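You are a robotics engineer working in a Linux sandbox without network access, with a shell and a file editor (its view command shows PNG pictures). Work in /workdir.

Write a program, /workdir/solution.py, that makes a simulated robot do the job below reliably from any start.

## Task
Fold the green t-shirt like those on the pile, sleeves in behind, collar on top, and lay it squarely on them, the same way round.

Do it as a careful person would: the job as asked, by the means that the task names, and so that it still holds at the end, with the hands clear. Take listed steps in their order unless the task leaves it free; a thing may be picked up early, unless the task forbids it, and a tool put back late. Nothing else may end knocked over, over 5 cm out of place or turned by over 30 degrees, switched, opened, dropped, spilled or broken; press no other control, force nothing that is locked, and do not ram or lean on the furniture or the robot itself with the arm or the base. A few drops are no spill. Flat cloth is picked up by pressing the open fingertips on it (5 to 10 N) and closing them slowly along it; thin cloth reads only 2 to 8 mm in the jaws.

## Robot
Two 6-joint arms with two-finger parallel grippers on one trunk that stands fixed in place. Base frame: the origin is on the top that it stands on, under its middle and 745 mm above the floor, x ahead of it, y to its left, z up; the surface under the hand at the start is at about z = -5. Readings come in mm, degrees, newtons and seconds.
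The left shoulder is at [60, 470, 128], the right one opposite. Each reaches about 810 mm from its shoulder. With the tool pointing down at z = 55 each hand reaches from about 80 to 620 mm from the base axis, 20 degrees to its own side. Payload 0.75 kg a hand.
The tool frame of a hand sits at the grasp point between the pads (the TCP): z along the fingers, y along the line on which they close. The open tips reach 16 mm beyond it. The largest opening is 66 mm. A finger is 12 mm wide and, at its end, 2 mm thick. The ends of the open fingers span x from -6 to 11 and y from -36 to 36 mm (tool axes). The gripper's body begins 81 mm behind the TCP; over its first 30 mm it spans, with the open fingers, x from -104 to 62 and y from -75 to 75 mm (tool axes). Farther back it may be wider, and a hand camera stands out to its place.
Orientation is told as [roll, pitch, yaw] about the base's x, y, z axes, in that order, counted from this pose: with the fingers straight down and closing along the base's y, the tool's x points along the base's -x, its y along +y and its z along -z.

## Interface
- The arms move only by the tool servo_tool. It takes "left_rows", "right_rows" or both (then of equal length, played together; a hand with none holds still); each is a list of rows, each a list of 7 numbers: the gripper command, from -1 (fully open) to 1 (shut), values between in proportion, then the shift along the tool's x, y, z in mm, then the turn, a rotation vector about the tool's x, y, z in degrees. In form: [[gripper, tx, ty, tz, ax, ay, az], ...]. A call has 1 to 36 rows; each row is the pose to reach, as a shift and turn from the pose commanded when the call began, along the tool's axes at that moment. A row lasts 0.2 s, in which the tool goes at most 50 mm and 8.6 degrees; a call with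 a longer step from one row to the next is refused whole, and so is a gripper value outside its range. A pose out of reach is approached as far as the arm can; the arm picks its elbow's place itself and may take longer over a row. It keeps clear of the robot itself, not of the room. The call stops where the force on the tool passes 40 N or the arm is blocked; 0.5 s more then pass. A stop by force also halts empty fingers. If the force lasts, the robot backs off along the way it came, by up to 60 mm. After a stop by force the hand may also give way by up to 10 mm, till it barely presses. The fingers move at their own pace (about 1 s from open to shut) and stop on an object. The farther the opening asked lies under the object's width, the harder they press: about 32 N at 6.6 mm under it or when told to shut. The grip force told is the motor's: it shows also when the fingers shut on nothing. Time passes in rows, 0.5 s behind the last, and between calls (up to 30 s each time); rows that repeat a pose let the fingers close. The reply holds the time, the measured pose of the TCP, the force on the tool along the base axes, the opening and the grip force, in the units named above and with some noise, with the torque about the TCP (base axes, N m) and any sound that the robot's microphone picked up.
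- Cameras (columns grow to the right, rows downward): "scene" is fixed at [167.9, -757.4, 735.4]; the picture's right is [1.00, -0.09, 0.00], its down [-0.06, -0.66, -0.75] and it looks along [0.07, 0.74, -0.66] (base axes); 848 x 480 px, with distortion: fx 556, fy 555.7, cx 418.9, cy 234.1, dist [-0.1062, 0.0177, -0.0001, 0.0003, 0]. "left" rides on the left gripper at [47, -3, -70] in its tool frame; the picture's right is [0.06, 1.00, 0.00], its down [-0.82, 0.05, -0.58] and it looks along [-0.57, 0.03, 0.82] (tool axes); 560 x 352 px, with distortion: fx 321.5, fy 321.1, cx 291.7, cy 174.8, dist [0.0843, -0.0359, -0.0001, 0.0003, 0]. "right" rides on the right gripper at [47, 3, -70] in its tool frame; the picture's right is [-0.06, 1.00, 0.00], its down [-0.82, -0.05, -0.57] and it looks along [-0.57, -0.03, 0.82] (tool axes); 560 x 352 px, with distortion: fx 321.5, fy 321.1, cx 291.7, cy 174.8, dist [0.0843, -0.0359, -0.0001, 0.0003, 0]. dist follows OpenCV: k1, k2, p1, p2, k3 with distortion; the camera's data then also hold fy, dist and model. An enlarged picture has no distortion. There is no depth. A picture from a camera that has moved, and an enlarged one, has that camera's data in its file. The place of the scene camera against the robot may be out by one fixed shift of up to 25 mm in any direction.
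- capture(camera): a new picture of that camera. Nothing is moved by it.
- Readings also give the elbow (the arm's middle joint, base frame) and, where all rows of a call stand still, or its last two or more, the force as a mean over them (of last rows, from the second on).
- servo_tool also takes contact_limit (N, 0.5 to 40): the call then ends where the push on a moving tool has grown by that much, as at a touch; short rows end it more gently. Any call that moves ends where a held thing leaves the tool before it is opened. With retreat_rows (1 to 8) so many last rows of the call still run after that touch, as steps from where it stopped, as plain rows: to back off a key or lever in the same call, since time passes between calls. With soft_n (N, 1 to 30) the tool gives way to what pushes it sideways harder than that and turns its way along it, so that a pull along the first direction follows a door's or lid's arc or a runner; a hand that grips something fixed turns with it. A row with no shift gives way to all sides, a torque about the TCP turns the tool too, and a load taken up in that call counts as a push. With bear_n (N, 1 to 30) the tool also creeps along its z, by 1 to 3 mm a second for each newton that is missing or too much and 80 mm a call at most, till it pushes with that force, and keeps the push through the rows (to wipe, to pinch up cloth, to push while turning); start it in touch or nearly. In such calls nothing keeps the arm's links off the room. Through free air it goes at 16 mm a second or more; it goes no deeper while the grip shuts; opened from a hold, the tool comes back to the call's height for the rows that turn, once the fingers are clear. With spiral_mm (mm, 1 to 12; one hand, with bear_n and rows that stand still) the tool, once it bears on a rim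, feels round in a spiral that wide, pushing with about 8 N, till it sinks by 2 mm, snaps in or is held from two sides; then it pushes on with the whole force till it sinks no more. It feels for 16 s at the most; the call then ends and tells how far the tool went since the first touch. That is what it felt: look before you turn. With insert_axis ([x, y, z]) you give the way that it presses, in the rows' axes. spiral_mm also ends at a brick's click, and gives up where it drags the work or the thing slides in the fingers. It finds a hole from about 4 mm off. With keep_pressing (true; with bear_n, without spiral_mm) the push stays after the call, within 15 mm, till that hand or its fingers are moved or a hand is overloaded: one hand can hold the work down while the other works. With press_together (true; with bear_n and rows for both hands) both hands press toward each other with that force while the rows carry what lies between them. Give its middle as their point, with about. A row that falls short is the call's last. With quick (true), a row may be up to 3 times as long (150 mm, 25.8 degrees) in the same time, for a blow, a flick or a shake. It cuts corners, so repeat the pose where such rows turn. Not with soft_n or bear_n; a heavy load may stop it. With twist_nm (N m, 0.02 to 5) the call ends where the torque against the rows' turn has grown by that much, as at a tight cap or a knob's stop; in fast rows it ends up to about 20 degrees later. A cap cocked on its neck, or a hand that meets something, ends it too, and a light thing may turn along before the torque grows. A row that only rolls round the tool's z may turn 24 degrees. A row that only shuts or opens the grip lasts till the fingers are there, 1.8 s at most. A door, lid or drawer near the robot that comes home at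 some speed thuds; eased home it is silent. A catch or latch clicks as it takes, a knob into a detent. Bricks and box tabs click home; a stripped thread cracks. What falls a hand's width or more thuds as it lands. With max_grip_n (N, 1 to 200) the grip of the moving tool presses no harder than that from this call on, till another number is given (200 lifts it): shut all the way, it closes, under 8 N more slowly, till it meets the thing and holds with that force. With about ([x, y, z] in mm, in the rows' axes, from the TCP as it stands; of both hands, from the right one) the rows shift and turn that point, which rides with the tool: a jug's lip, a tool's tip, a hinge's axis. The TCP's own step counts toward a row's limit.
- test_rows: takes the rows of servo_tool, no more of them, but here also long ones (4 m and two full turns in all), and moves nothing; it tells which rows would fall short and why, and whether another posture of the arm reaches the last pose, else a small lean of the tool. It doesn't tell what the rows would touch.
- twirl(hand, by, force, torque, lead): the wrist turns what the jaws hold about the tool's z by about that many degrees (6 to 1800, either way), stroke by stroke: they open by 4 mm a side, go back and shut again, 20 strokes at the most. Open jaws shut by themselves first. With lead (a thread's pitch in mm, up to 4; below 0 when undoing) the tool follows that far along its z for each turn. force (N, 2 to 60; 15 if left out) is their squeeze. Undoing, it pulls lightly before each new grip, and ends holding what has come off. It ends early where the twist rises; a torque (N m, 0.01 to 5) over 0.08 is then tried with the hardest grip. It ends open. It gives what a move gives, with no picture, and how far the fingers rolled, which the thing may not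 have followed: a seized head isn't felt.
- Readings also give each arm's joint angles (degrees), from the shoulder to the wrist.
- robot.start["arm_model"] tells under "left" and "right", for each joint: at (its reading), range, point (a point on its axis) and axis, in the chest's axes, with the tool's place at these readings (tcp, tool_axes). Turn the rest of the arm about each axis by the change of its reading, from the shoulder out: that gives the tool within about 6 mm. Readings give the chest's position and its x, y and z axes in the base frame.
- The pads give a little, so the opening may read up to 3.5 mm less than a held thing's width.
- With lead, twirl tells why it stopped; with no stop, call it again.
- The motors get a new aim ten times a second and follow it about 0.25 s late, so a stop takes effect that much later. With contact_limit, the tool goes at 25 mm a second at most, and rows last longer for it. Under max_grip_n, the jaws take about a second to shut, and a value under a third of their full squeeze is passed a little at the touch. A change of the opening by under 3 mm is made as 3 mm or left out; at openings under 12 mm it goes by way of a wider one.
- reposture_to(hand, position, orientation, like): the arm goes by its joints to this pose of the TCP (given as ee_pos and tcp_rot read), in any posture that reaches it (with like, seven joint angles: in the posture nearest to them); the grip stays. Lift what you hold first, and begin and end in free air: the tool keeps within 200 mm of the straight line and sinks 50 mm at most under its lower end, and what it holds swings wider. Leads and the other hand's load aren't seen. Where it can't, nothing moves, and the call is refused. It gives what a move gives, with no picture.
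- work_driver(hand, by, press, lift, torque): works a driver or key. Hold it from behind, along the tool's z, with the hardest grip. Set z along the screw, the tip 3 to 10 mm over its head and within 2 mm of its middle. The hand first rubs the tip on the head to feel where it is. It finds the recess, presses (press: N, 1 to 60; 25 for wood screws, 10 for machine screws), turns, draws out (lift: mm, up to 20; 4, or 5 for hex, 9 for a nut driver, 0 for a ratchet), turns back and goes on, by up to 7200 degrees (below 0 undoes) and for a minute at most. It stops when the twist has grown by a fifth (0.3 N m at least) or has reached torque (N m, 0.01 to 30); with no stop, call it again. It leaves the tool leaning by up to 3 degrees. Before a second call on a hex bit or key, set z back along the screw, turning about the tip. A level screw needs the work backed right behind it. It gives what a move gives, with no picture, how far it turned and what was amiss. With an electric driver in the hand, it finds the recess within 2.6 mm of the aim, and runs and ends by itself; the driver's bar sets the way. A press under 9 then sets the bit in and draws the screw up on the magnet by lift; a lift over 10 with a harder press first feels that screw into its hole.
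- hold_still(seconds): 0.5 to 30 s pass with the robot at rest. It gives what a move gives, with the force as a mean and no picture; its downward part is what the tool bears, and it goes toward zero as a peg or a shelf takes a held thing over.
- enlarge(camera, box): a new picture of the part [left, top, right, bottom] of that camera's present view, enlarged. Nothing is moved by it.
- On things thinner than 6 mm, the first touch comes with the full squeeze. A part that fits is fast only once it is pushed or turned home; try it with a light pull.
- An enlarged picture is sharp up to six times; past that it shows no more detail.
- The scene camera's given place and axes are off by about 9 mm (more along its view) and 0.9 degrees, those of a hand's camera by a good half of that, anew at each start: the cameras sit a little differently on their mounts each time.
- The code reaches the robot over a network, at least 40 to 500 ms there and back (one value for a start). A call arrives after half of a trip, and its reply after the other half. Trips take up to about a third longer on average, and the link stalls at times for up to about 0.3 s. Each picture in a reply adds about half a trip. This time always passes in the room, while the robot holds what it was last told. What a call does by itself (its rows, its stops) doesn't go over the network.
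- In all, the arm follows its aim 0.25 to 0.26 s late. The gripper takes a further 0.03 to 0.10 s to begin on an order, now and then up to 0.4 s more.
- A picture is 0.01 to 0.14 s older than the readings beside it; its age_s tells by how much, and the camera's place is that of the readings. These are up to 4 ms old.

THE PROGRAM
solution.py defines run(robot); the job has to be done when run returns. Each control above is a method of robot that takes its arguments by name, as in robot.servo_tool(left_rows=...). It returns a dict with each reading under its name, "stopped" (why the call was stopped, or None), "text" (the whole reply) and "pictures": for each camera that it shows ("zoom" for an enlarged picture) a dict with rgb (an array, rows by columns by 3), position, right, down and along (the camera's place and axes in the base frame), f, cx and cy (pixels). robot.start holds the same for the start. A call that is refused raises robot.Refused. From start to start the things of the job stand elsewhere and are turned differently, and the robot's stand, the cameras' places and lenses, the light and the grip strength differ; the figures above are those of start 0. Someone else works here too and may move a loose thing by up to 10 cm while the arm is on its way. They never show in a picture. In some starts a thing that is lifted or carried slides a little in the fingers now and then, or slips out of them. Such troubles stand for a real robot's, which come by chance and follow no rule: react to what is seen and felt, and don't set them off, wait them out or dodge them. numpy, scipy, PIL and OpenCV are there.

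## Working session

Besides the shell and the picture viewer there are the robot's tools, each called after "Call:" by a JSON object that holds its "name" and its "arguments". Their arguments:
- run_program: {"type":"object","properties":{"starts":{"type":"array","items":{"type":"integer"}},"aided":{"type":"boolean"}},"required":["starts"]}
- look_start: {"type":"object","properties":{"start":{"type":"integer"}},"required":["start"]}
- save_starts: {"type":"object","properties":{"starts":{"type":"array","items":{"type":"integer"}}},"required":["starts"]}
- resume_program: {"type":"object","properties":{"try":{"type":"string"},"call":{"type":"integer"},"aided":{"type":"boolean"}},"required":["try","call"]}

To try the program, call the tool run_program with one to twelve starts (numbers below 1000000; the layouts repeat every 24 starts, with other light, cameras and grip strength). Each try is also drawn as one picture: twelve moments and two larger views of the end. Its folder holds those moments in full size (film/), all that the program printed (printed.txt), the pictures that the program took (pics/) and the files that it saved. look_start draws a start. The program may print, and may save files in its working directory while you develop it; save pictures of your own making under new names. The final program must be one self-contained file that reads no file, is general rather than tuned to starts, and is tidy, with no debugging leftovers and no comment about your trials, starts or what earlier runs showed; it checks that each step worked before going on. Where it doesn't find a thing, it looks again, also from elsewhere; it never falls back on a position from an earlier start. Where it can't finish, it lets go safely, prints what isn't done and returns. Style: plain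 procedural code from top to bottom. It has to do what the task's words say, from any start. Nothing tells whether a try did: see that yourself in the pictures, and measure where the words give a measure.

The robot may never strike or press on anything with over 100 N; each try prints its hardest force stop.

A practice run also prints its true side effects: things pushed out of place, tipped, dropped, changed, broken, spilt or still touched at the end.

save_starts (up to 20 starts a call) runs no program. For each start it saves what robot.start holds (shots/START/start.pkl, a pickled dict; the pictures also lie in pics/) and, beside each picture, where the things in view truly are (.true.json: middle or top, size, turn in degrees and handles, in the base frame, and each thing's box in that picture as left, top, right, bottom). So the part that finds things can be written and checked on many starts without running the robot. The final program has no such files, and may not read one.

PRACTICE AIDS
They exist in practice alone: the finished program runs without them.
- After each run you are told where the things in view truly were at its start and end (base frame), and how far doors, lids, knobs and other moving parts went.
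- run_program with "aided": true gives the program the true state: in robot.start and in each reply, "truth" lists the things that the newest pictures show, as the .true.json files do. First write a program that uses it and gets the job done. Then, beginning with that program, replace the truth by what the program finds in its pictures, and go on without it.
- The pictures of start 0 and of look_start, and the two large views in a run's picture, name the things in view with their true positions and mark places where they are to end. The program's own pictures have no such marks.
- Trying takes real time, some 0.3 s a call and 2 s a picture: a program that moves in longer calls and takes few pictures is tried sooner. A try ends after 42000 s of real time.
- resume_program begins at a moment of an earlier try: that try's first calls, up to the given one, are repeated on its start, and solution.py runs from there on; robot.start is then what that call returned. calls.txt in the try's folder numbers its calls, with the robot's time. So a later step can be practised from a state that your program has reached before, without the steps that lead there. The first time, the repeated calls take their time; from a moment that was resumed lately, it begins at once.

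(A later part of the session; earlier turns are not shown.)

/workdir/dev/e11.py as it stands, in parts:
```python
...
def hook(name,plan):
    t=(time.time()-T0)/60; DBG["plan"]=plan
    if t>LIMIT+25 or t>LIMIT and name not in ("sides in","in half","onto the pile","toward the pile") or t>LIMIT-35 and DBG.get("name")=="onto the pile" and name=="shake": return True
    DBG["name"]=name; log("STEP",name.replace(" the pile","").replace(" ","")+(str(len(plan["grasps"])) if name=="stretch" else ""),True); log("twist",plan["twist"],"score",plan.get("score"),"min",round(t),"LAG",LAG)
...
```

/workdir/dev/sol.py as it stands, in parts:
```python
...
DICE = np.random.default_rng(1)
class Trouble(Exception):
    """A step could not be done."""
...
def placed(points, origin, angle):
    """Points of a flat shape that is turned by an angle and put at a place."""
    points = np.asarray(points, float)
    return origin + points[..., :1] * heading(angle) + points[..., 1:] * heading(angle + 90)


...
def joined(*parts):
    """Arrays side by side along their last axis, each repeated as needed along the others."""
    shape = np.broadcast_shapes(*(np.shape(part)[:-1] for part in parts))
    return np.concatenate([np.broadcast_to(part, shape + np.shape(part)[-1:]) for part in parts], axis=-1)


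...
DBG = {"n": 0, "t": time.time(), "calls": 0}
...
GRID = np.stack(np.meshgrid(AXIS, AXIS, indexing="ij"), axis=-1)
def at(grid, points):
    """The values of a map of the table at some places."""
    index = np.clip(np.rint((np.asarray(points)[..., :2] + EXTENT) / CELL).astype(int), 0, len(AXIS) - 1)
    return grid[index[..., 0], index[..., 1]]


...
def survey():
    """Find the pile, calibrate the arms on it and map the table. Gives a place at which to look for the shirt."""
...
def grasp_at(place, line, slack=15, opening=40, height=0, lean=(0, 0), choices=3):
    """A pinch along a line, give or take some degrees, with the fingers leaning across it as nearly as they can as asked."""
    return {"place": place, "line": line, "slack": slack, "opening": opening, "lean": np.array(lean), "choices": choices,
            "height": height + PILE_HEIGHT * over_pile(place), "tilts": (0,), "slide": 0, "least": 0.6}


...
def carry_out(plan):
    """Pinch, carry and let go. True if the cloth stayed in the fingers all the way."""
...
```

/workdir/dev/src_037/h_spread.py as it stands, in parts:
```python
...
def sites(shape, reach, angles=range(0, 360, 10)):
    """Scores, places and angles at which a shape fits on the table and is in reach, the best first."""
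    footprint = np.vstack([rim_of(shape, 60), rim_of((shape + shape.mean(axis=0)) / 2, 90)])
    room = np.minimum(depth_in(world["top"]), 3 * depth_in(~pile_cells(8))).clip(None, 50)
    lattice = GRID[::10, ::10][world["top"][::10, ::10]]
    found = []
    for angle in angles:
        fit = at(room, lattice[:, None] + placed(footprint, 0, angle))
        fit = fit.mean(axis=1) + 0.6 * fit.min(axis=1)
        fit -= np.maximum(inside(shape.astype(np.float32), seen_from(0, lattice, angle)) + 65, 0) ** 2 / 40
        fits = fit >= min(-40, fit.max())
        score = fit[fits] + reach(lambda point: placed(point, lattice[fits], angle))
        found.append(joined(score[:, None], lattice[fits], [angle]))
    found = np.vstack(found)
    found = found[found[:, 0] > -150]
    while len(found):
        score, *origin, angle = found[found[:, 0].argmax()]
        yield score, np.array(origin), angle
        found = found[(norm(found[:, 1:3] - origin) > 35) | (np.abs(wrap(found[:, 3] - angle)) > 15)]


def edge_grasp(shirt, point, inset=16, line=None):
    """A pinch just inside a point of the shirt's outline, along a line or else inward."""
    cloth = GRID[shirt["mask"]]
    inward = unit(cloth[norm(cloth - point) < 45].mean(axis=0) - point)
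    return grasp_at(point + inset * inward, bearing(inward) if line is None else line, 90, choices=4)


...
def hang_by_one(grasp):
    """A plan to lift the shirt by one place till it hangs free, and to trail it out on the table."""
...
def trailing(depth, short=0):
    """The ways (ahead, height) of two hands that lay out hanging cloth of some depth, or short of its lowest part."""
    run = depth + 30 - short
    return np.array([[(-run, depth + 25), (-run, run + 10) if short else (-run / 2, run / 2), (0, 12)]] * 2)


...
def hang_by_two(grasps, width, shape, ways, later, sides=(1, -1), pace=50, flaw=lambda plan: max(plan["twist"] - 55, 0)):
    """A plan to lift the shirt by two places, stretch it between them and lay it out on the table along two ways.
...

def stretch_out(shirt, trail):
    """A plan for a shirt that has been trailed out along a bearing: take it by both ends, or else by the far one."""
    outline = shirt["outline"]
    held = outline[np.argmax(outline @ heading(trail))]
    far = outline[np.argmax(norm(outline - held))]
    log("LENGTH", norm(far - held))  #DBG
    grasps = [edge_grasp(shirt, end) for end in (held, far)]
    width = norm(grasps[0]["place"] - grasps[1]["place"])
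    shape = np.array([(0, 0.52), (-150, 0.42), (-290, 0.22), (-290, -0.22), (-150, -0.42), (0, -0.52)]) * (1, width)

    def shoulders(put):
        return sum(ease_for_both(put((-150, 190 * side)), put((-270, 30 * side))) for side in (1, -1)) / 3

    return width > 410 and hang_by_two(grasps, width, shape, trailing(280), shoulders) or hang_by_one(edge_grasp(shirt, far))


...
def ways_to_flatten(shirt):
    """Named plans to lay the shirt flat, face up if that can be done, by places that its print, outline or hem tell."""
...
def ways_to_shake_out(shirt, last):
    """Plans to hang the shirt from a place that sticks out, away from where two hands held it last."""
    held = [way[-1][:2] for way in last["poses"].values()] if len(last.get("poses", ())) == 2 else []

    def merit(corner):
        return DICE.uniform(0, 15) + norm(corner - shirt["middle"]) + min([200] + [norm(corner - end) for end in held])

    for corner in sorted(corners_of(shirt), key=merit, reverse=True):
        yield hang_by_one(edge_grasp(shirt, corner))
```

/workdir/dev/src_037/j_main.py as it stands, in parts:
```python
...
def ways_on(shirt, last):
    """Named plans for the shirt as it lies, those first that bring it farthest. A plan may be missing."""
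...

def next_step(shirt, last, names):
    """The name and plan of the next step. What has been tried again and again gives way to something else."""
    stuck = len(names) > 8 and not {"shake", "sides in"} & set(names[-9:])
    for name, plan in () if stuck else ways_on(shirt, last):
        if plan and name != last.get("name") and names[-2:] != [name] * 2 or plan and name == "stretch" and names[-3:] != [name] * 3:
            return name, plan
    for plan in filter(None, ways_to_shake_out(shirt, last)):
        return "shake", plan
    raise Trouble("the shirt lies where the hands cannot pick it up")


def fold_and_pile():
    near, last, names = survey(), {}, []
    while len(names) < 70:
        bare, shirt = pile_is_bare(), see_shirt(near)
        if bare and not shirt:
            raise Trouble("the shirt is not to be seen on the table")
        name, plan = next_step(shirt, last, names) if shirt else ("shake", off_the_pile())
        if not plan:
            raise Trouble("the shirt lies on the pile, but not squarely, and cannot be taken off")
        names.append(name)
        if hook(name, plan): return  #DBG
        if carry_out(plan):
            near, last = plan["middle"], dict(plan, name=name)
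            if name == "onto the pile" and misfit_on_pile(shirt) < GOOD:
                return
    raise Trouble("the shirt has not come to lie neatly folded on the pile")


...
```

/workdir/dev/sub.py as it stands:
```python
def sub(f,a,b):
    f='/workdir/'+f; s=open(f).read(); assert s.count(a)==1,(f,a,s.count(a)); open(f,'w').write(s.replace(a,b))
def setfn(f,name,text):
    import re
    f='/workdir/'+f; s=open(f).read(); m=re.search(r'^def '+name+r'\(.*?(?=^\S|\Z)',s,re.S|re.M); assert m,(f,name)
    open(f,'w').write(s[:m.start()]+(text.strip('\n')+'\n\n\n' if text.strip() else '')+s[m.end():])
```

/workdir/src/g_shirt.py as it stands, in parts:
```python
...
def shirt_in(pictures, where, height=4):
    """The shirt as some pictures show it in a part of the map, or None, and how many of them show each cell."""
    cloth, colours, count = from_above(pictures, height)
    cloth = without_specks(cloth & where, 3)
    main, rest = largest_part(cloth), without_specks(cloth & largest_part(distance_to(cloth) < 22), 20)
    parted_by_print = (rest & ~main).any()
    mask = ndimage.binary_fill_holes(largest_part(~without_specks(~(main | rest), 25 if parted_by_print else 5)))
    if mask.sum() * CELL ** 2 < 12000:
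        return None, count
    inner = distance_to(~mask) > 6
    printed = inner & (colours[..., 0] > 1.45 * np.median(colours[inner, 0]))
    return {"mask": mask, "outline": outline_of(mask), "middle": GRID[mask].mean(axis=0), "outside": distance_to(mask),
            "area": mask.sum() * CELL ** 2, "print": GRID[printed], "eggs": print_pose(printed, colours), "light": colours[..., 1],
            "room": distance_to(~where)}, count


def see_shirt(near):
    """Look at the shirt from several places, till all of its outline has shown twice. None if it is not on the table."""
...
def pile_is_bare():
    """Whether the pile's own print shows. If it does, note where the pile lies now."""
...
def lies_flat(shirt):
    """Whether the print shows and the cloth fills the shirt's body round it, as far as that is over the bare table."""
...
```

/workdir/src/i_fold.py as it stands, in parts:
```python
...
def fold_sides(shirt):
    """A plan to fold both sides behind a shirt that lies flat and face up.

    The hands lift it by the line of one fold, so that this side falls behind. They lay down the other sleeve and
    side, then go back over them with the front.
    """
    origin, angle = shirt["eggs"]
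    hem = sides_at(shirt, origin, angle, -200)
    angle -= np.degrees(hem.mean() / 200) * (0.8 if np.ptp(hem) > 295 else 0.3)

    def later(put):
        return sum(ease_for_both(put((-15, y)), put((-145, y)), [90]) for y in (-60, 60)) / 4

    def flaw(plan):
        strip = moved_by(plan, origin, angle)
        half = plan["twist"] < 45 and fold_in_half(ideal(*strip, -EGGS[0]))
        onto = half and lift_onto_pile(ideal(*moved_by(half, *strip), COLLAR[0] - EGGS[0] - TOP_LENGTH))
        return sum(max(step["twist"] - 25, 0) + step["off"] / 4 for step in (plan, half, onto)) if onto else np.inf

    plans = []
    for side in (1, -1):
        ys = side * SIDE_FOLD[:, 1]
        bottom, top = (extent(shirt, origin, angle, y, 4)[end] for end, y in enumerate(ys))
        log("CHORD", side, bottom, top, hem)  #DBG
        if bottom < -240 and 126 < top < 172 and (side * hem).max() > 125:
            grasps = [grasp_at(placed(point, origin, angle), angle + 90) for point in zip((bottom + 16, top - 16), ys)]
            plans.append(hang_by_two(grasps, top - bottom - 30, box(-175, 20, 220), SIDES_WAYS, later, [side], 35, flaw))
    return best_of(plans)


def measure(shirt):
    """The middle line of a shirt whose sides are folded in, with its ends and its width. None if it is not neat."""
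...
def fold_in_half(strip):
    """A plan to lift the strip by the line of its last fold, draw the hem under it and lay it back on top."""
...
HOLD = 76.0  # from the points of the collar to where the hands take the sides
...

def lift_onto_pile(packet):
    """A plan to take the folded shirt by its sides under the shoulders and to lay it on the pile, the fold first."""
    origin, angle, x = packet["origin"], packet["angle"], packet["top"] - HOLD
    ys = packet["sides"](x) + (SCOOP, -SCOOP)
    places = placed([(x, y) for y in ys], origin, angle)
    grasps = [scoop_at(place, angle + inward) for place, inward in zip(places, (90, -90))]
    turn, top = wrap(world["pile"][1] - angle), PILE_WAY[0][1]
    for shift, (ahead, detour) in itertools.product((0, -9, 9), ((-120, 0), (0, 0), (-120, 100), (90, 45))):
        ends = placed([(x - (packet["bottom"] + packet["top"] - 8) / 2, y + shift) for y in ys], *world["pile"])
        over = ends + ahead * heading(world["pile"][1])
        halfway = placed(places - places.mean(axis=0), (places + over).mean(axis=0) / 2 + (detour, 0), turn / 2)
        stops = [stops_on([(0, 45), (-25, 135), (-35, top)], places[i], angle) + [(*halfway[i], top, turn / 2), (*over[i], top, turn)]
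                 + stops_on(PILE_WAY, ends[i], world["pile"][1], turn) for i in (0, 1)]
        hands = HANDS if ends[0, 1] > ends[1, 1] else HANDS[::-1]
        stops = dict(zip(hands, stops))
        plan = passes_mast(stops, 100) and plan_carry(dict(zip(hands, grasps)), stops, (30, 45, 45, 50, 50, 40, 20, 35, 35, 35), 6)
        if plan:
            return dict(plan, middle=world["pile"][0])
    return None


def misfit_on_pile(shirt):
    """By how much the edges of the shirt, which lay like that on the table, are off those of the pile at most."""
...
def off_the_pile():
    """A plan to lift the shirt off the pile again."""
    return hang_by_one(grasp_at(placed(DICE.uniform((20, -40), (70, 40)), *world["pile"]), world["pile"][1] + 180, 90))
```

```bash
cd /workdir; export OMP_NUM_THREADS=1; python3 - <<'E'
exec(open('dev/sub.py').read())
sub('src/g_shirt.py','25 if parted_by_print','36 if parted_by_print')
f='src/h_spread.py'
sub(f,'''def stretch_out(shirt, trail):
    """A plan for a shirt''','''def ways_to_stretch(shirt, trail):
    """Named plans for a shirt''')
sub(f,'''    return width > 410 and hang_by_two(grasps, width, shape, trailing(280), shoulders) or hang_by_one(edge_grasp(shirt, far))
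''','''    yield "stretch", width > 410 and hang_by_two(grasps, width, shape, trailing(280), shoulders)
    yield "trail", hang_by_one(edge_grasp(shirt, far))
''')
sub(f,'''        yield hang_by_one(edge_grasp(shirt, corner))
''','''        yield hang_by_one(edge_grasp(shirt, corner))
    for place in DICE.choice(GRID[shirt["mask"]], 20):
        yield hang_by_one(grasp_at(place, 0, 90, height=10))
''')
sub(f,'''        fit = fit.mean(axis=1) + 0.6 * fit.min(axis=1)
''','''        fit = fit.mean(axis=1) + np.interp(fit.min(axis=1), (-300, -50, 50), (-90, -30, 30))
''')
sub(f,'''+ 65, 0) ** 2 / 40
        fits = fit >= min(-40, fit.max())''','''+ 65, 0) ** 2 / 130
        fits = fit >= min(-90, fit.max())''')
f='src/i_fold.py'
sub(f,'''    angle -= np.degrees(hem.mean() / 200) * (0.8 if np.ptp(hem) > 295 else 0.3)
''','''    free = at(shirt["room"], placed(joined([-200], hem[:, None]), origin, angle)) > 8
    hem = np.where(free, hem, (-150, 150))
    angle -= np.degrees(hem.mean() / 200) * (0.8 if np.ptp(hem) > 295 else 0.3)
''')
sub(f,'''def lift_onto_pile(packet):''','''def lift_onto_pile(packet, hold=HOLD):'''); sub(f,'packet["top"] - HOLD','packet["top"] - hold')
sub(f,'world["pile"][1] + 180, 90))','world["pile"][1] + 180, 90, height=8))')
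f='src/j_main.py'
setfn(f,'ways_on','''def ways_on(shirt, last, names):
    """Named plans for the shirt as it lies, those first that bring it farthest. A plan may be missing."""
    folded = measure(shirt)
    if folded and folded["bottom"] < -235:
        yield "in half", fold_in_half(folded)
    elif folded and -100 < folded["bottom"] < -35:
        yield "onto the pile", lift_onto_pile(folded, HOLD + 10 * names[-2:].count("onto the pile"))
    if lies_flat(shirt):
        yield "sides in", fold_sides(shirt)
    if "trail" in last:
        yield from ways_to_stretch(shirt, last["trail"])
    if not folded:
        yield from ways_to_flatten(shirt)
''')
setfn(f,'next_step','''def next_step(shirt, last, names):
    """The name and plan of the next step. What has just been done, or tried again and again, gives way to something else."""
    stuck = not {"shake", "trail", "sides in"} & set(names[-9:]) and len(names) > 8
    for name, plan in () if stuck else ways_on(shirt, last, names):
        worn_out = name == last.get("name") != "trail" or names[-3:] == [name] * 3
        if plan and not worn_out:
            return name, plan
    return "shake", next(filter(None, ways_to_shake_out(shirt, last)), None)
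''')
setfn(f,'fold_and_pile','''def fold_and_pile():
    near, last, names = survey(), {}, []
    while len(names) < 100:
        bare, shirt = pile_is_bare(), see_shirt(near)
        name, plan = next_step(shirt, last, names) if shirt else ("shake", not bare and off_the_pile())
        names.append(name if plan else "look")
        if names[-4:] == ["look"] * 4:
            raise Trouble("the shirt is not to be found within reach on the table")
        if plan and hook(name, plan): raise Trouble("cut off")  #DBG
        if plan and carry_out(plan):
            near, last = plan["middle"], dict(plan, name=name)
            if name == "onto the pile" and misfit_on_pile(shirt) < GOOD:
                return
    raise Trouble("the shirt has not come to lie neatly folded on the pile")
''')
E
dev/build.sh; cat dev/why.py; cat dev/t_next.py; time timeout 250 python3 dev/ideal.py 12,3,15,18 "range(2)" 2>&1 | cut -c1-300
```

```text
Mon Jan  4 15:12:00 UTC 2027
# exec after ld.py: counts why plan_carry fails
import collections
WHY=collections.Counter(); _pa=sol.poses_along
def _wrap(n,key):
    f=getattr(sol,n)
    def g(*a,**k):
        r=f(*a,**k)
        if not r: WHY[key(*a)]+=1
        return r
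    setattr(sol,n,g)
def _stop(h,pose,stops):
    st=np.array(stops)[:,None]; c=(clearance(h,posture(h,joined(st+(0,0,0,pose[3]),placed(placed(LEANS,pose[4:],pose[3]),0,st[...,3]))))>8).any(1); return h[0]+(str(c.argmin()) if not c.all() else _leg(h,pose,stops))
_wrap('passes_mast',lambda *a:'mast'); _wrap('poses_along',_stop if os.environ.get('WHY') else lambda h,*a:h[0]); _wrap('arms_apart',lambda *a:'arms'); _wrap('pinch_poses',lambda h,g:h[0]+'pinch'); _wrap('plan_carry',lambda *a:'all')
def _leg(h,pose,stops):
    n=0
    while n<len(stops) and _pa(h,pose,stops[:n+1]): n+=1
    a=_pa(h,pose,stops[:n])[-1] if n else pose; st=np.array(stops[n]); g=joined(st+(0,0,0,pose[3]),placed(placed(LEANS,pose[4:],pose[3]),0,st[3])); g=g[clearance(h,posture(h,g))>8][0]
    J=sol.JOINT_RANGE; sol.JOINT_RANGE=np.array([[-999,999]]*6); q=posture(h,np.linspace(a,g,7)); sol.JOINT_RANGE=J
    bad=[f'q{j+1}{"<" if (q[:,j]<J[j,0]).any() else ">"}' for j in range(6) if (q[:,j]!=q[:,j].clip(*J[j])).any()]+[f'q{j+1}jump' for j in range(6) if np.abs(np.diff(q[:,j])).max()>60]
    return f'{n}:'+(bad[0].replace('q6<','q6').replace('q6>','q6').replace('q6jump','q6') if bad else 'hit')
# t_next.py RUN s:k,.. [v] : next step for cached states (parallel), drawn on the map
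__name__='x'; exec(open('/workdir/dev/maps.py').read())
import multiprocessing as mp, subprocess
sol.LAG=0.1
def one(n):
    d,k=n.split(':'); d=f'{sys.argv[1]}_start{d}'; c=next(cached(f'{d}_{int(k):02d}')); state(d,'shirt',int(k)); t=time.time(); L=[]; sol.log=lambda *a:L.append(' '.join(map(str,a)))
    if int(sys.argv[1])<33: o=world['obstacles']; o['things']=(np.maximum(o['things'][0]-22,0),150)
    sh=c['shirt']
    try: name,pl=sol.next_step(sh,{},[])
    except Trouble: name,pl='NONE',None
    print(n,name,'%.0fs'%(time.time()-t),pl and (round(pl['twist']),round(pl.get('score',0))),*([l[7:] for l in L if l[:4]=='OPTI']+[l for l in L if l[:4]=='TRAC'] if len(sys.argv)>3 else []),flush=True)
    im,px=mapim(); cv2.polylines(im,[np.array([px(q) for q in sh['outline']])],True,(0,90,0),3)
    if pl:
        for b in swept(pl['steps'],box(-170,60,92))[::2] if 'steps' in pl else []: cv2.polylines(im,[np.array([px(q) for q in b])],True,(0,0,255),1)
        for h,w in pl['poses'].items(): cv2.polylines(im,[np.array([px(q) for q in w])],False,(255,0,255) if h=='left' else (255,128,0),2)
    return im[110:580,200:700],f'{n} {name}'
R=[one(n) for n in sys.argv[2].split(',')]
show([r[0] for r in R],min(6,len(R)),260,[r[1] for r in R])
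3 shake(55,0,4s) stretch2(20,-3,3s) again(0,-6,4s) shoulders(55,-59,2s) sides(40,-40,8s) in(20,0,0s) onto(20,0,0s)
3 shake(55,0,0s) stretch2(30,1,1s) again(10,-22,2s) shoulders(55,-62,2s) sides(40,-39,7s) in(30,0,0s) onto(20,0,0s)
12 shake(55,0,3s) stretch2(70,-102,3s) shoulders(70,-96,7s) sides(30,-61,8s) in(20,0,0s) shake(55,0,0s) FAILED {lpinch: 6, all: 6, mast: 6, r: 1}
12 shake(55,0,0s) stretch2(30,-71,1s) again(40,-21,3s) left(40,-38,2s) sides(30,-64,9s) in(20,0,0s) shake(55,0,0s) FAILED {lpinch: 6, all: 6, mast: 6, r: 1}
15 shake(55,0,4s) stretch2(30,-26,3s) again(0,-27,3s) shoulders(55,-73,2s) sides(20,-43,7s) shoulders(70,-119,1s) sides(20,-46,8s) shoulders(85,-100,1s) sides(20,-44,11s) LONG
15 shake(55,0,0s) stretch2(10,-33,1s) again(40,-23,2s) left(40,-29,2s) sides(30,-51,5s) in(20,0,0s) onto(20,0,0s)
18 shake(40,0,4s) stretch2(10,-1,3s) again(55,39,5s) shoulders(70,-84,4s) shake(40,0,44s) FAILED {l: 1012, arms: 866, all: 148, mast: 143, r: 91, rpinch: 78, lpinch: 13} CHORD 1 -264.6501418725664 143.86005425749119 [-158.1  159.4] CHORD -1 -264.63005540759355 45.133961453199795 [-158.1  159.4] OPTI
18 shake(40,0,0s) stretch2(10,-2,1s) again(30,-12,2s) shoulders(70,-98,2s) collar(40,-70,17s) left(40,-28,31s) shake(40,0,17s) FAILED {r: 747, arms: 641, mast: 631, all: 197, lpinch: 98, l: 17, rpinch: 1} CHORD 1 -207.1065320118181 132.08780348482574 [-158.9  150. ] CHORD -1 -263.0149872423467 148.3
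real	2m45.043s
user	4m11.943s
sys	0m1.105s
```

```bash
cd /workdir; ls; wc -l src/*.py
```

```text
__pycache__
cache
dev
pics
runs
shots
solution.py
src
start0
v
   85 src/a_head.py
  102 src/b_arm.py
  109 src/c_move.py
  198 src/d_cam.py
  167 src/e_survey.py
  216 src/f_carry.py
  288 src/g_shirt.py
  269 src/h_spread.py
  144 src/i_fold.py
   52 src/j_main.py
 1630 total
```

```bash
cd /workdir; cat src/a_head.py src/j_main.py dev/e11.py dev/build.sh
```

```text
"""Spread out the crumpled green t-shirt, fold it like those on the pile and lay it on them.

Lengths are in mm and angles in degrees. Places are in the base frame.
"""
import itertools

import cv2
import numpy as np
from scipy import ndimage
from scipy.optimize import least_squares
from scipy.spatial import cKDTree
from scipy.spatial.transform import Rotation

HANDS = ("left", "right")
SIDE = {"left": 1.0, "right": -1.0}
OTHER = {"left": "right", "right": "left"}
DICE = np.random.default_rng(1)


class Trouble(Exception):
    """A step could not be done."""


# ---------------------------------------------------------------- geometry
# These functions, and those of the arm model, also take whole arrays of angles, points or postures.

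def heading(angle):
    radians = np.radians(angle).T
    return np.array([np.cos(radians), np.sin(radians)]).T


def bearing(v):
    return np.degrees(np.arctan2(v[..., 1], v[..., 0]))


def wrap(angle):
    return (angle + 180) % 360 - 180


def rot_z(angle):
    c, s = heading(angle).T
    return np.array([[c, s, 0 * c], [-s, c, 0 * c], [0 * c, 0 * c, 1 + 0 * c]]).T


def rot_y(angle):
    return np.roll(rot_z(angle), (-1, -1), axis=(-1, -2))


def rot_by(vector):
    return Rotation.from_rotvec(np.reshape(vector, (-1, 3)), degrees=True).as_matrix().reshape(*np.shape(vector), 3)


def inverse(matrix):
    return matrix.swapaxes(-1, -2)


def turn_of(matrix):
    return Rotation.from_matrix(matrix).as_rotvec(degrees=True)


def norm(v):
    return np.sqrt(np.einsum("...i,...i", v, v))


def unit(v):
    return v / np.maximum(norm(v), 1e-9)[..., None]


def placed(points, origin, angle):
    """Points of a flat shape that is turned by an angle and put at a place."""
    points = np.asarray(points, float)
    return origin + points[..., :1] * heading(angle) + points[..., 1:] * heading(angle + 90)


def seen_from(points, origin, angle):
    """The reverse of placed."""
    return placed(np.subtract(points, origin), 0, -angle)


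def joined(*parts):
    """Arrays side by side along their last axis, each repeated as needed along the others."""
    shape = np.broadcast_shapes(*(np.shape(part)[:-1] for part in parts))
    return np.concatenate([np.broadcast_to(part, shape + np.shape(part)[-1:]) for part in parts], axis=-1)


# ---------------------------------------------------------------- the job

def ways_on(shirt, last, names):
    """Named plans for the shirt as it lies, those first that bring it farthest. A plan may be missing."""
    folded = measure(shirt)
    if folded and folded["bottom"] < -235:
        yield "in half", fold_in_half(folded)
    elif folded and -100 < folded["bottom"] < -35:
        yield "onto the pile", lift_onto_pile(folded, HOLD + 10 * names[-2:].count("onto the pile"))
    if lies_flat(shirt):
        yield "sides in", fold_sides(shirt)
    if "trail" in last:
        yield from ways_to_stretch(shirt, last["trail"])
    if not folded:
        yield from ways_to_flatten(shirt)


def next_step(shirt, last, names):
    """The name and plan of the next step. What has just been done, or tried again and again, gives way to something else."""
    stuck = not {"shake", "trail", "sides in"} & set(names[-9:]) and len(names) > 8
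    for name, plan in () if stuck else ways_on(shirt, last, names):
        worn_out = name == last.get("name") != "trail" or names[-3:] == [name] * 3
        if plan and not worn_out:
            return name, plan
    return "shake", next(filter(None, ways_to_shake_out(shirt, last)), None)


def fold_and_pile():
    near, last, names = survey(), {}, []
    while len(names) < 100:
        bare, shirt = pile_is_bare(), see_shirt(near)
        name, plan = next_step(shirt, last, names) if shirt else ("shake", not bare and off_the_pile())
        names.append(name if plan else "look")
        if names[-4:] == ["look"] * 4:
            raise Trouble("the shirt is not to be found within reach on the table")
        if plan and hook(name, plan): raise Trouble("cut off")  #DBG
        if plan and carry_out(plan):
            near, last = plan["middle"], dict(plan, name=name)
            if name == "onto the pile" and misfit_on_pile(shirt) < GOOD:
                return
    raise Trouble("the shirt has not come to lie neatly folded on the pile")


def run(robot):
    wake_up(robot)
    try:
        fold_and_pile()
        print("The shirt is folded and lies on the pile.")
    except (Trouble, robot.Refused) as trouble:
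        log("Trouble", trouble)  #DBG
        print(f"Not done: {trouble}.")
        let_go(HANDS)
T0=time.time(); GOOD=-1; LAG=0.13*(START//2%2); LIMIT=105
def hook(name,plan):
    t=(time.time()-T0)/60; DBG["plan"]=plan
    if t>LIMIT+25 or t>LIMIT and name not in ("sides in","in half","onto the pile","toward the pile") or t>LIMIT-35 and DBG.get("name")=="onto the pile" and name=="shake": return True
    DBG["name"]=name; log("STEP",name.replace(" the pile","").replace(" ","")+(str(len(plan["grasps"])) if name=="stretch" else ""),True); log("twist",plan["twist"],"score",plan.get("score"),"min",round(t),"LAG",LAG)
run=guarded(run)
#!/bin/bash
# usage: build.sh [experiment file] ; with 'final' strips debugging
cd /workdir
if [ "$1" = final ]; then cat src/*.py | grep -v '#DBG' > solution.py
else cat src/a_*.py dev/dbg.py $(ls src/*.py | grep -v src/a_) $1 > solution.py; fi
cat src/a_*.py dev/dbg.py $(ls src/*.py | grep -v src/a_) > dev/sol.py
python3 -m py_compile solution.py; date
```

```bash
cd /workdir; cat src/f_carry.py
```

```text
# ---------------------------------------------------------------- pinching and carrying
# A pose is [x, y, height, line, lean x, lean y]: where the fingertips are over the table, the bearing of the
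# line on which they close, and by how many degrees the fingers point away from straight down.

TIP = np.array([2.5, 0.0, 16.0])
UP = np.array([0, 0, 1.0, 0, 0, 0])
HOVER = 70.0
CARRY_TILT = 25.0
SCOOP = 34.0  # how far a finger slides in under an edge
LEANS = np.array([(0, 0)] + [lean * heading(way) for lean in (10, 20, 30, 40, 55, 70, 85) for way in range(0, 360, 30)])


def posture(hand, pose):
    axes = rot_by(pose[..., :2:-1] * [1, -1, 0]) @ rot_z(pose[..., 3] - 90) @ DOWN
    return solve(hand, above(pose, pose[..., 2]) - axes @ TIP, axes)


def is_clear(hand, begin, end, steps):
    """Whether the hand gets from one pose to another without touching anything or flipping its wrist."""
    q = posture(hand, np.linspace(begin, end, steps + 1))
    return (clearance(hand, q) > 8).all(axis=0) & (np.abs(np.diff(q, axis=0)) < 60).all(axis=(0, -1))


def give(hand, pose):
    """How far below the table the hand has to aim to press on it with a few newtons."""
    return norm(pose[:2] - SHOULDER[hand][:2]) / 115


def grasp_at(place, line, slack=15, opening=40, height=0, lean=(0, 0), choices=3):
    """A pinch along a line, give or take some degrees, with the fingers leaning across it as nearly as they can as asked."""
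    return {"place": place, "line": line, "slack": slack, "opening": opening, "lean": np.array(lean), "choices": choices,
            "height": height + PILE_HEIGHT * over_pile(place), "tilts": (0,), "slide": 0, "least": 0.6}


def scoop_at(place, inward):
    """A pinch through all layers near an edge. The fingers tilt, and the lower one slides in under the cloth."""
    return dict(grasp_at(place, inward, opening=OPEN, choices=24), tilts=(42, 32), slide=SCOOP + 10, least=5.0)


def parted(pose, grasp, opening, back=0):
    """The pose in which open fingers, if they are tilted, have their lower tip so far back from where they shut."""
    tilt = pose[4:] @ heading(grasp["line"])
    ahead, rise = opening / 2 * heading(tilt) * bool(grasp["slide"])
    return pose + rise * UP + np.r_[(ahead - back) * heading(grasp["line"]), 0, 0, 0, 0]


def touch_down(pose, grasp):
    return parted(pose, grasp, grasp["opening"], grasp["slide"])


def pinch_poses(hand, grasp):
    """The best poses in which a hand can do a pinch, each after the degrees by which it is off what is asked."""
    if hand not in grasp:
        turn, lean, tilt, flip = np.array(list(itertools.product(
            range(-grasp["slack"], grasp["slack"] + 1, 15), range(-40, 41, 10), grasp["tilts"], (0, 180)))).T
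        line = grasp["line"] + turn
        height = grasp["height"] + arm[hand]["touch"] + np.abs(lean) / 7 + tilt / 25
        poses = joined(grasp["place"], np.c_[height, line + flip], placed(np.c_[tilt, lean], 0, line))
        off = 1.3 * np.abs(turn) + norm(lean[:, None] * heading(line + 90) - grasp["lean"]) + np.abs(tilt - tilt[0])
        begins = np.array([touch_down(pose, grasp) for pose in poses])
        clear = is_clear(hand, poses - give(hand, poses[0]) * UP, begins, 1) & is_clear(hand, begins, begins + HOVER * UP, 1)
        grasp[hand] = sorted(zip(off[clear].round(), poses[clear]), key=lambda choice: choice[0])[:grasp["choices"]]
    return grasp[hand]


def poses_along(hand, pose, stops):
    """Poses for stops, or None. The hand keeps its lean against the cloth as far as its reach allows.

    A stop is (x, y, height, turn since the pinch).
    """
    lean = seen_from(pose[4:], 0, pose[3]).clip((-CARRY_TILT, -90), (CARRY_TILT, 90))
    stops, leans = np.array(stops)[:, None], placed(LEANS + lean, 0, pose[3])
    goals = joined(stops + (0, 0, 0, pose[3]), placed(leans, 0, stops[..., 3]))
    clear = clearance(hand, posture(hand, goals)) > 8
    poses, last = [pose], 0
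    for choices, allowed in zip(goals, clear):
        order = np.argsort(norm(LEANS * [1, 1.5]) + 0.5 * norm(LEANS - LEANS[last]))
        batches = np.split(order[allowed[order]], [4]) if clear.any(axis=1).all() else []
        last = next((i for batch in batches for i in batch[is_clear(hand, poses[-1], choices[batch], 6)]), None)
        if last is None:
            return None
        poses.append(choices[last])
    return poses


def rows_through(poses, paces, calm=0):
    """Postures, one a row, that take the hands through their poses together, or None.

    The first legs, so many as are to be calm, are smoothed over one swing of hanging cloth, so that it ends at rest.
    """
    changes = np.diff(list(poses.values()), axis=1)
    counts = np.maximum(norm(changes[..., :3]) / paces, norm(changes[..., 3:]) / (0.2 * np.array(paces) + 2)).max(axis=0)
    rows = {}
    for hand, way in poses.items():
        legs = [np.linspace(a, b, int(count) + 2)[1:] for a, b, count in zip(way, way[1:], counts)]
        if calm:
            legs[:calm] = [ndimage.uniform_filter1d(np.vstack([way[0], *legs[:calm], way[calm], way[calm]]), 5, 0, mode="nearest")]
        rows[hand] = posture(hand, np.vstack(legs))
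    return rows if np.isfinite(list(rows.values())).all() and arms_apart(rows) else None


def arms_apart(rows, margin=8):
    """Whether two arms keep clear of each other and of the cloth that is stretched between their hands."""
    if len(rows) == 1:
        return True
    left, right = (arm_balls(hand, rows[hand]) for hand in HANDS)
    cloth = np.linspace(left[:, -1], right[:, -1], 12, axis=1)
    return gap(left, right).min() > margin and gap(cloth, np.hstack([left[:, 2:11], right[:, 2:11]])).min() > 0


def from_mast(first, second):
    """How far a straight edge of cloth between two points stays from the mast."""
    return gap(joined(np.linspace(first, second, 12, axis=-2)[..., :3], [0]), MAST_BALLS)


def passes_mast(stops, level=np.inf):
    """Whether the cloth between the hands, or what hangs from it down to some level, gets past the mast on their way."""
    ways = [np.minimum(np.linspace(way[:-1], way[1:], 8), (np.inf, np.inf, level, 0)) for way in stops.values()]
    return np.all(from_mast(ways[0], ways[-1]) > np.minimum(ways[0][..., 2] / 5, 25))


def twists_in(way):
    """By how much a hand's lean against the cloth has changed at each stop."""
    return [norm(pose[4:] - placed(way[1][4:], 0, pose[3] - way[1][3])) for pose in way[1:-1]]


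def plan_carry(grasps, stops, paces, calm=0):
    """How the hands pinch and carry cloth through stops, at so many mm a row to each. None if they cannot."""
    if not passes_mast(stops):
        return None
    choices = []
    for hand, grasp in grasps.items():
        away = stops[hand][-1] + np.r_[-0.5 * grasp["slide"] * heading(grasp["line"] + stops[hand][-1][3]), HOVER - grasp["slide"] / 2, 0]
        ways = [(off, poses_along(hand, pose, stops[hand] + [away])) for off, pose in pinch_poses(hand, grasp)]
        choices.append([(off + np.mean(twists_in(way)) + twists_in(way)[-1], off, way, posture(hand, np.array(way)))
                        for off, way in ways if way])
        if not choices[-1]:
            return None
    for choice in sorted(itertools.product(*choices), key=lambda choice: sum(option[0] for option in choice)):
        _, offs, poses, postures = (dict(zip(grasps, column)) for column in zip(*choice))
        legs = {"carry": ({hand: way[:-1] for hand, way in poses.items()}, paces, calm),
                "away": ({hand: way[-2:] for hand, way in poses.items()}, (45,)),
                "down": ({hand: [touch_down(way[0], grasps[hand]) + rise * UP for rise in (HOVER, HOVER, 9, -give(hand, way[0]))]
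                          for hand, way in poses.items()}, (40, 31, 8))}
        plan = arms_apart(postures) and {name: rows_through(*leg) for name, leg in legs.items()}
        if plan and all(plan.values()):
            return dict(plan, grasps=grasps, poses=poses, off=sum(offs.values()),
                        twist=np.max([twists_in(way) for way in poses.values()]))
    return None


def play(rows, opening):
    return drive({hand: [(q, opening) for q in way] for hand, way in rows.items()})


def let_go(hands):
    """Open the fingers where they are, rise and draw the arms in."""
    play({hand: [arm[hand]["q"]] for hand in hands}, OPEN)
    for hand in hands:
        tcp, axes = tool_pose(hand, arm[hand]["q"])
        q = solve(hand, tcp + [0, 0, 40] - 30 * axes[:, 2], axes)
        if np.isfinite(q[0]) and tcp[2] < world["table"] + 100:
            play({hand: joint_steps(arm[hand]["q"], q)}, OPEN)
        tuck(hand)


def tip_height(hand):
    tcp, axes = tool_pose(hand, true_joints(hand))
    return (tcp + axes @ TIP)[2] - world["table"]


def closing(hand, pose, grasp, press):
    """The rows in which fingers that have touched down slide in, if they are to, and shut."""
    width = reading(hand, "width").clip(0, OPEN)
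    pose, depth = pose + UP * (tip_height(hand) - parted(pose, grasp, width)[2]), press * give(hand, pose)
    steps = [(width, 0, depth), (SHUT, 0, depth)]
    if grasp["slide"]:
        steps = [*np.linspace((width, grasp["slide"] * (width > 50), -2.5), (width, 10, -2.5), 5),
                 *np.linspace((width, 10, 0), (SHUT, 0, depth / 2), 7), (SHUT, 0, depth / 2)]
    rows = [(posture(hand, parted(pose, grasp, width, back) - depth * UP), width) for width, back, depth in steps]
    return [(arm[hand]["q"] if np.isnan(q[0]) else q, width) for q, width in rows]


def pinch(plan, opening):
    """Set the open fingertips down on the cloth, press with a few newtons and shut them. True if all hold cloth."""
    grasps, poses = plan["grasps"], {hand: way[0] for hand, way in plan["poses"].items()}
    play({hand: way[1:] for hand, way in plan["down"].items()}, opening)
    if any(tip_height(hand) > touch_down(pose, grasps[hand])[2] + 22 for hand, pose in poses.items()):
        return False
    for press in (1.0, -0.5):
        if drive({hand: closing(hand, pose, grasps[hand], press) for hand, pose in poses.items()}):
            for hand, pose in poses.items():
                arm[hand]["touch"] = np.clip(arm[hand]["touch"] + np.clip((tip_height(hand) - pose[2]) / 2, -3, 1.5), -4, 10)
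            return all(reading(hand, "width") > grasp["least"] for hand, grasp in grasps.items())
    return False


def carry_out(plan):
    """Pinch, carry and let go. True if the cloth stayed in the fingers all the way."""
    hands = list(plan["grasps"])
    opening = max(grasp["opening"] for grasp in plan["grasps"].values())
    log("PLAN", *[f"{h[0]} {w[0]} -> {w[-2]}" for h, w in plan["poses"].items()])  #DBG
    if len(hands) == 1:
        tuck(OTHER[hands[0]])
    done = (all(go_to(hand, plan["down"][hand][0], opening, make_room=hand == hands[0]) for hand in hands)
            and pinch(plan, opening) and play(plan["carry"], SHUT)
            and all(reading(hand, "width") > 0.3 for hand in hands))
    if done and play({hand: [arm[hand]["q"], *way] for hand, way in plan["away"].items()}, 26):
        for hand in hands:
            tuck(hand)
    else:
        let_go(hands)
    log("RESULT", done)  #DBG
    return done
```

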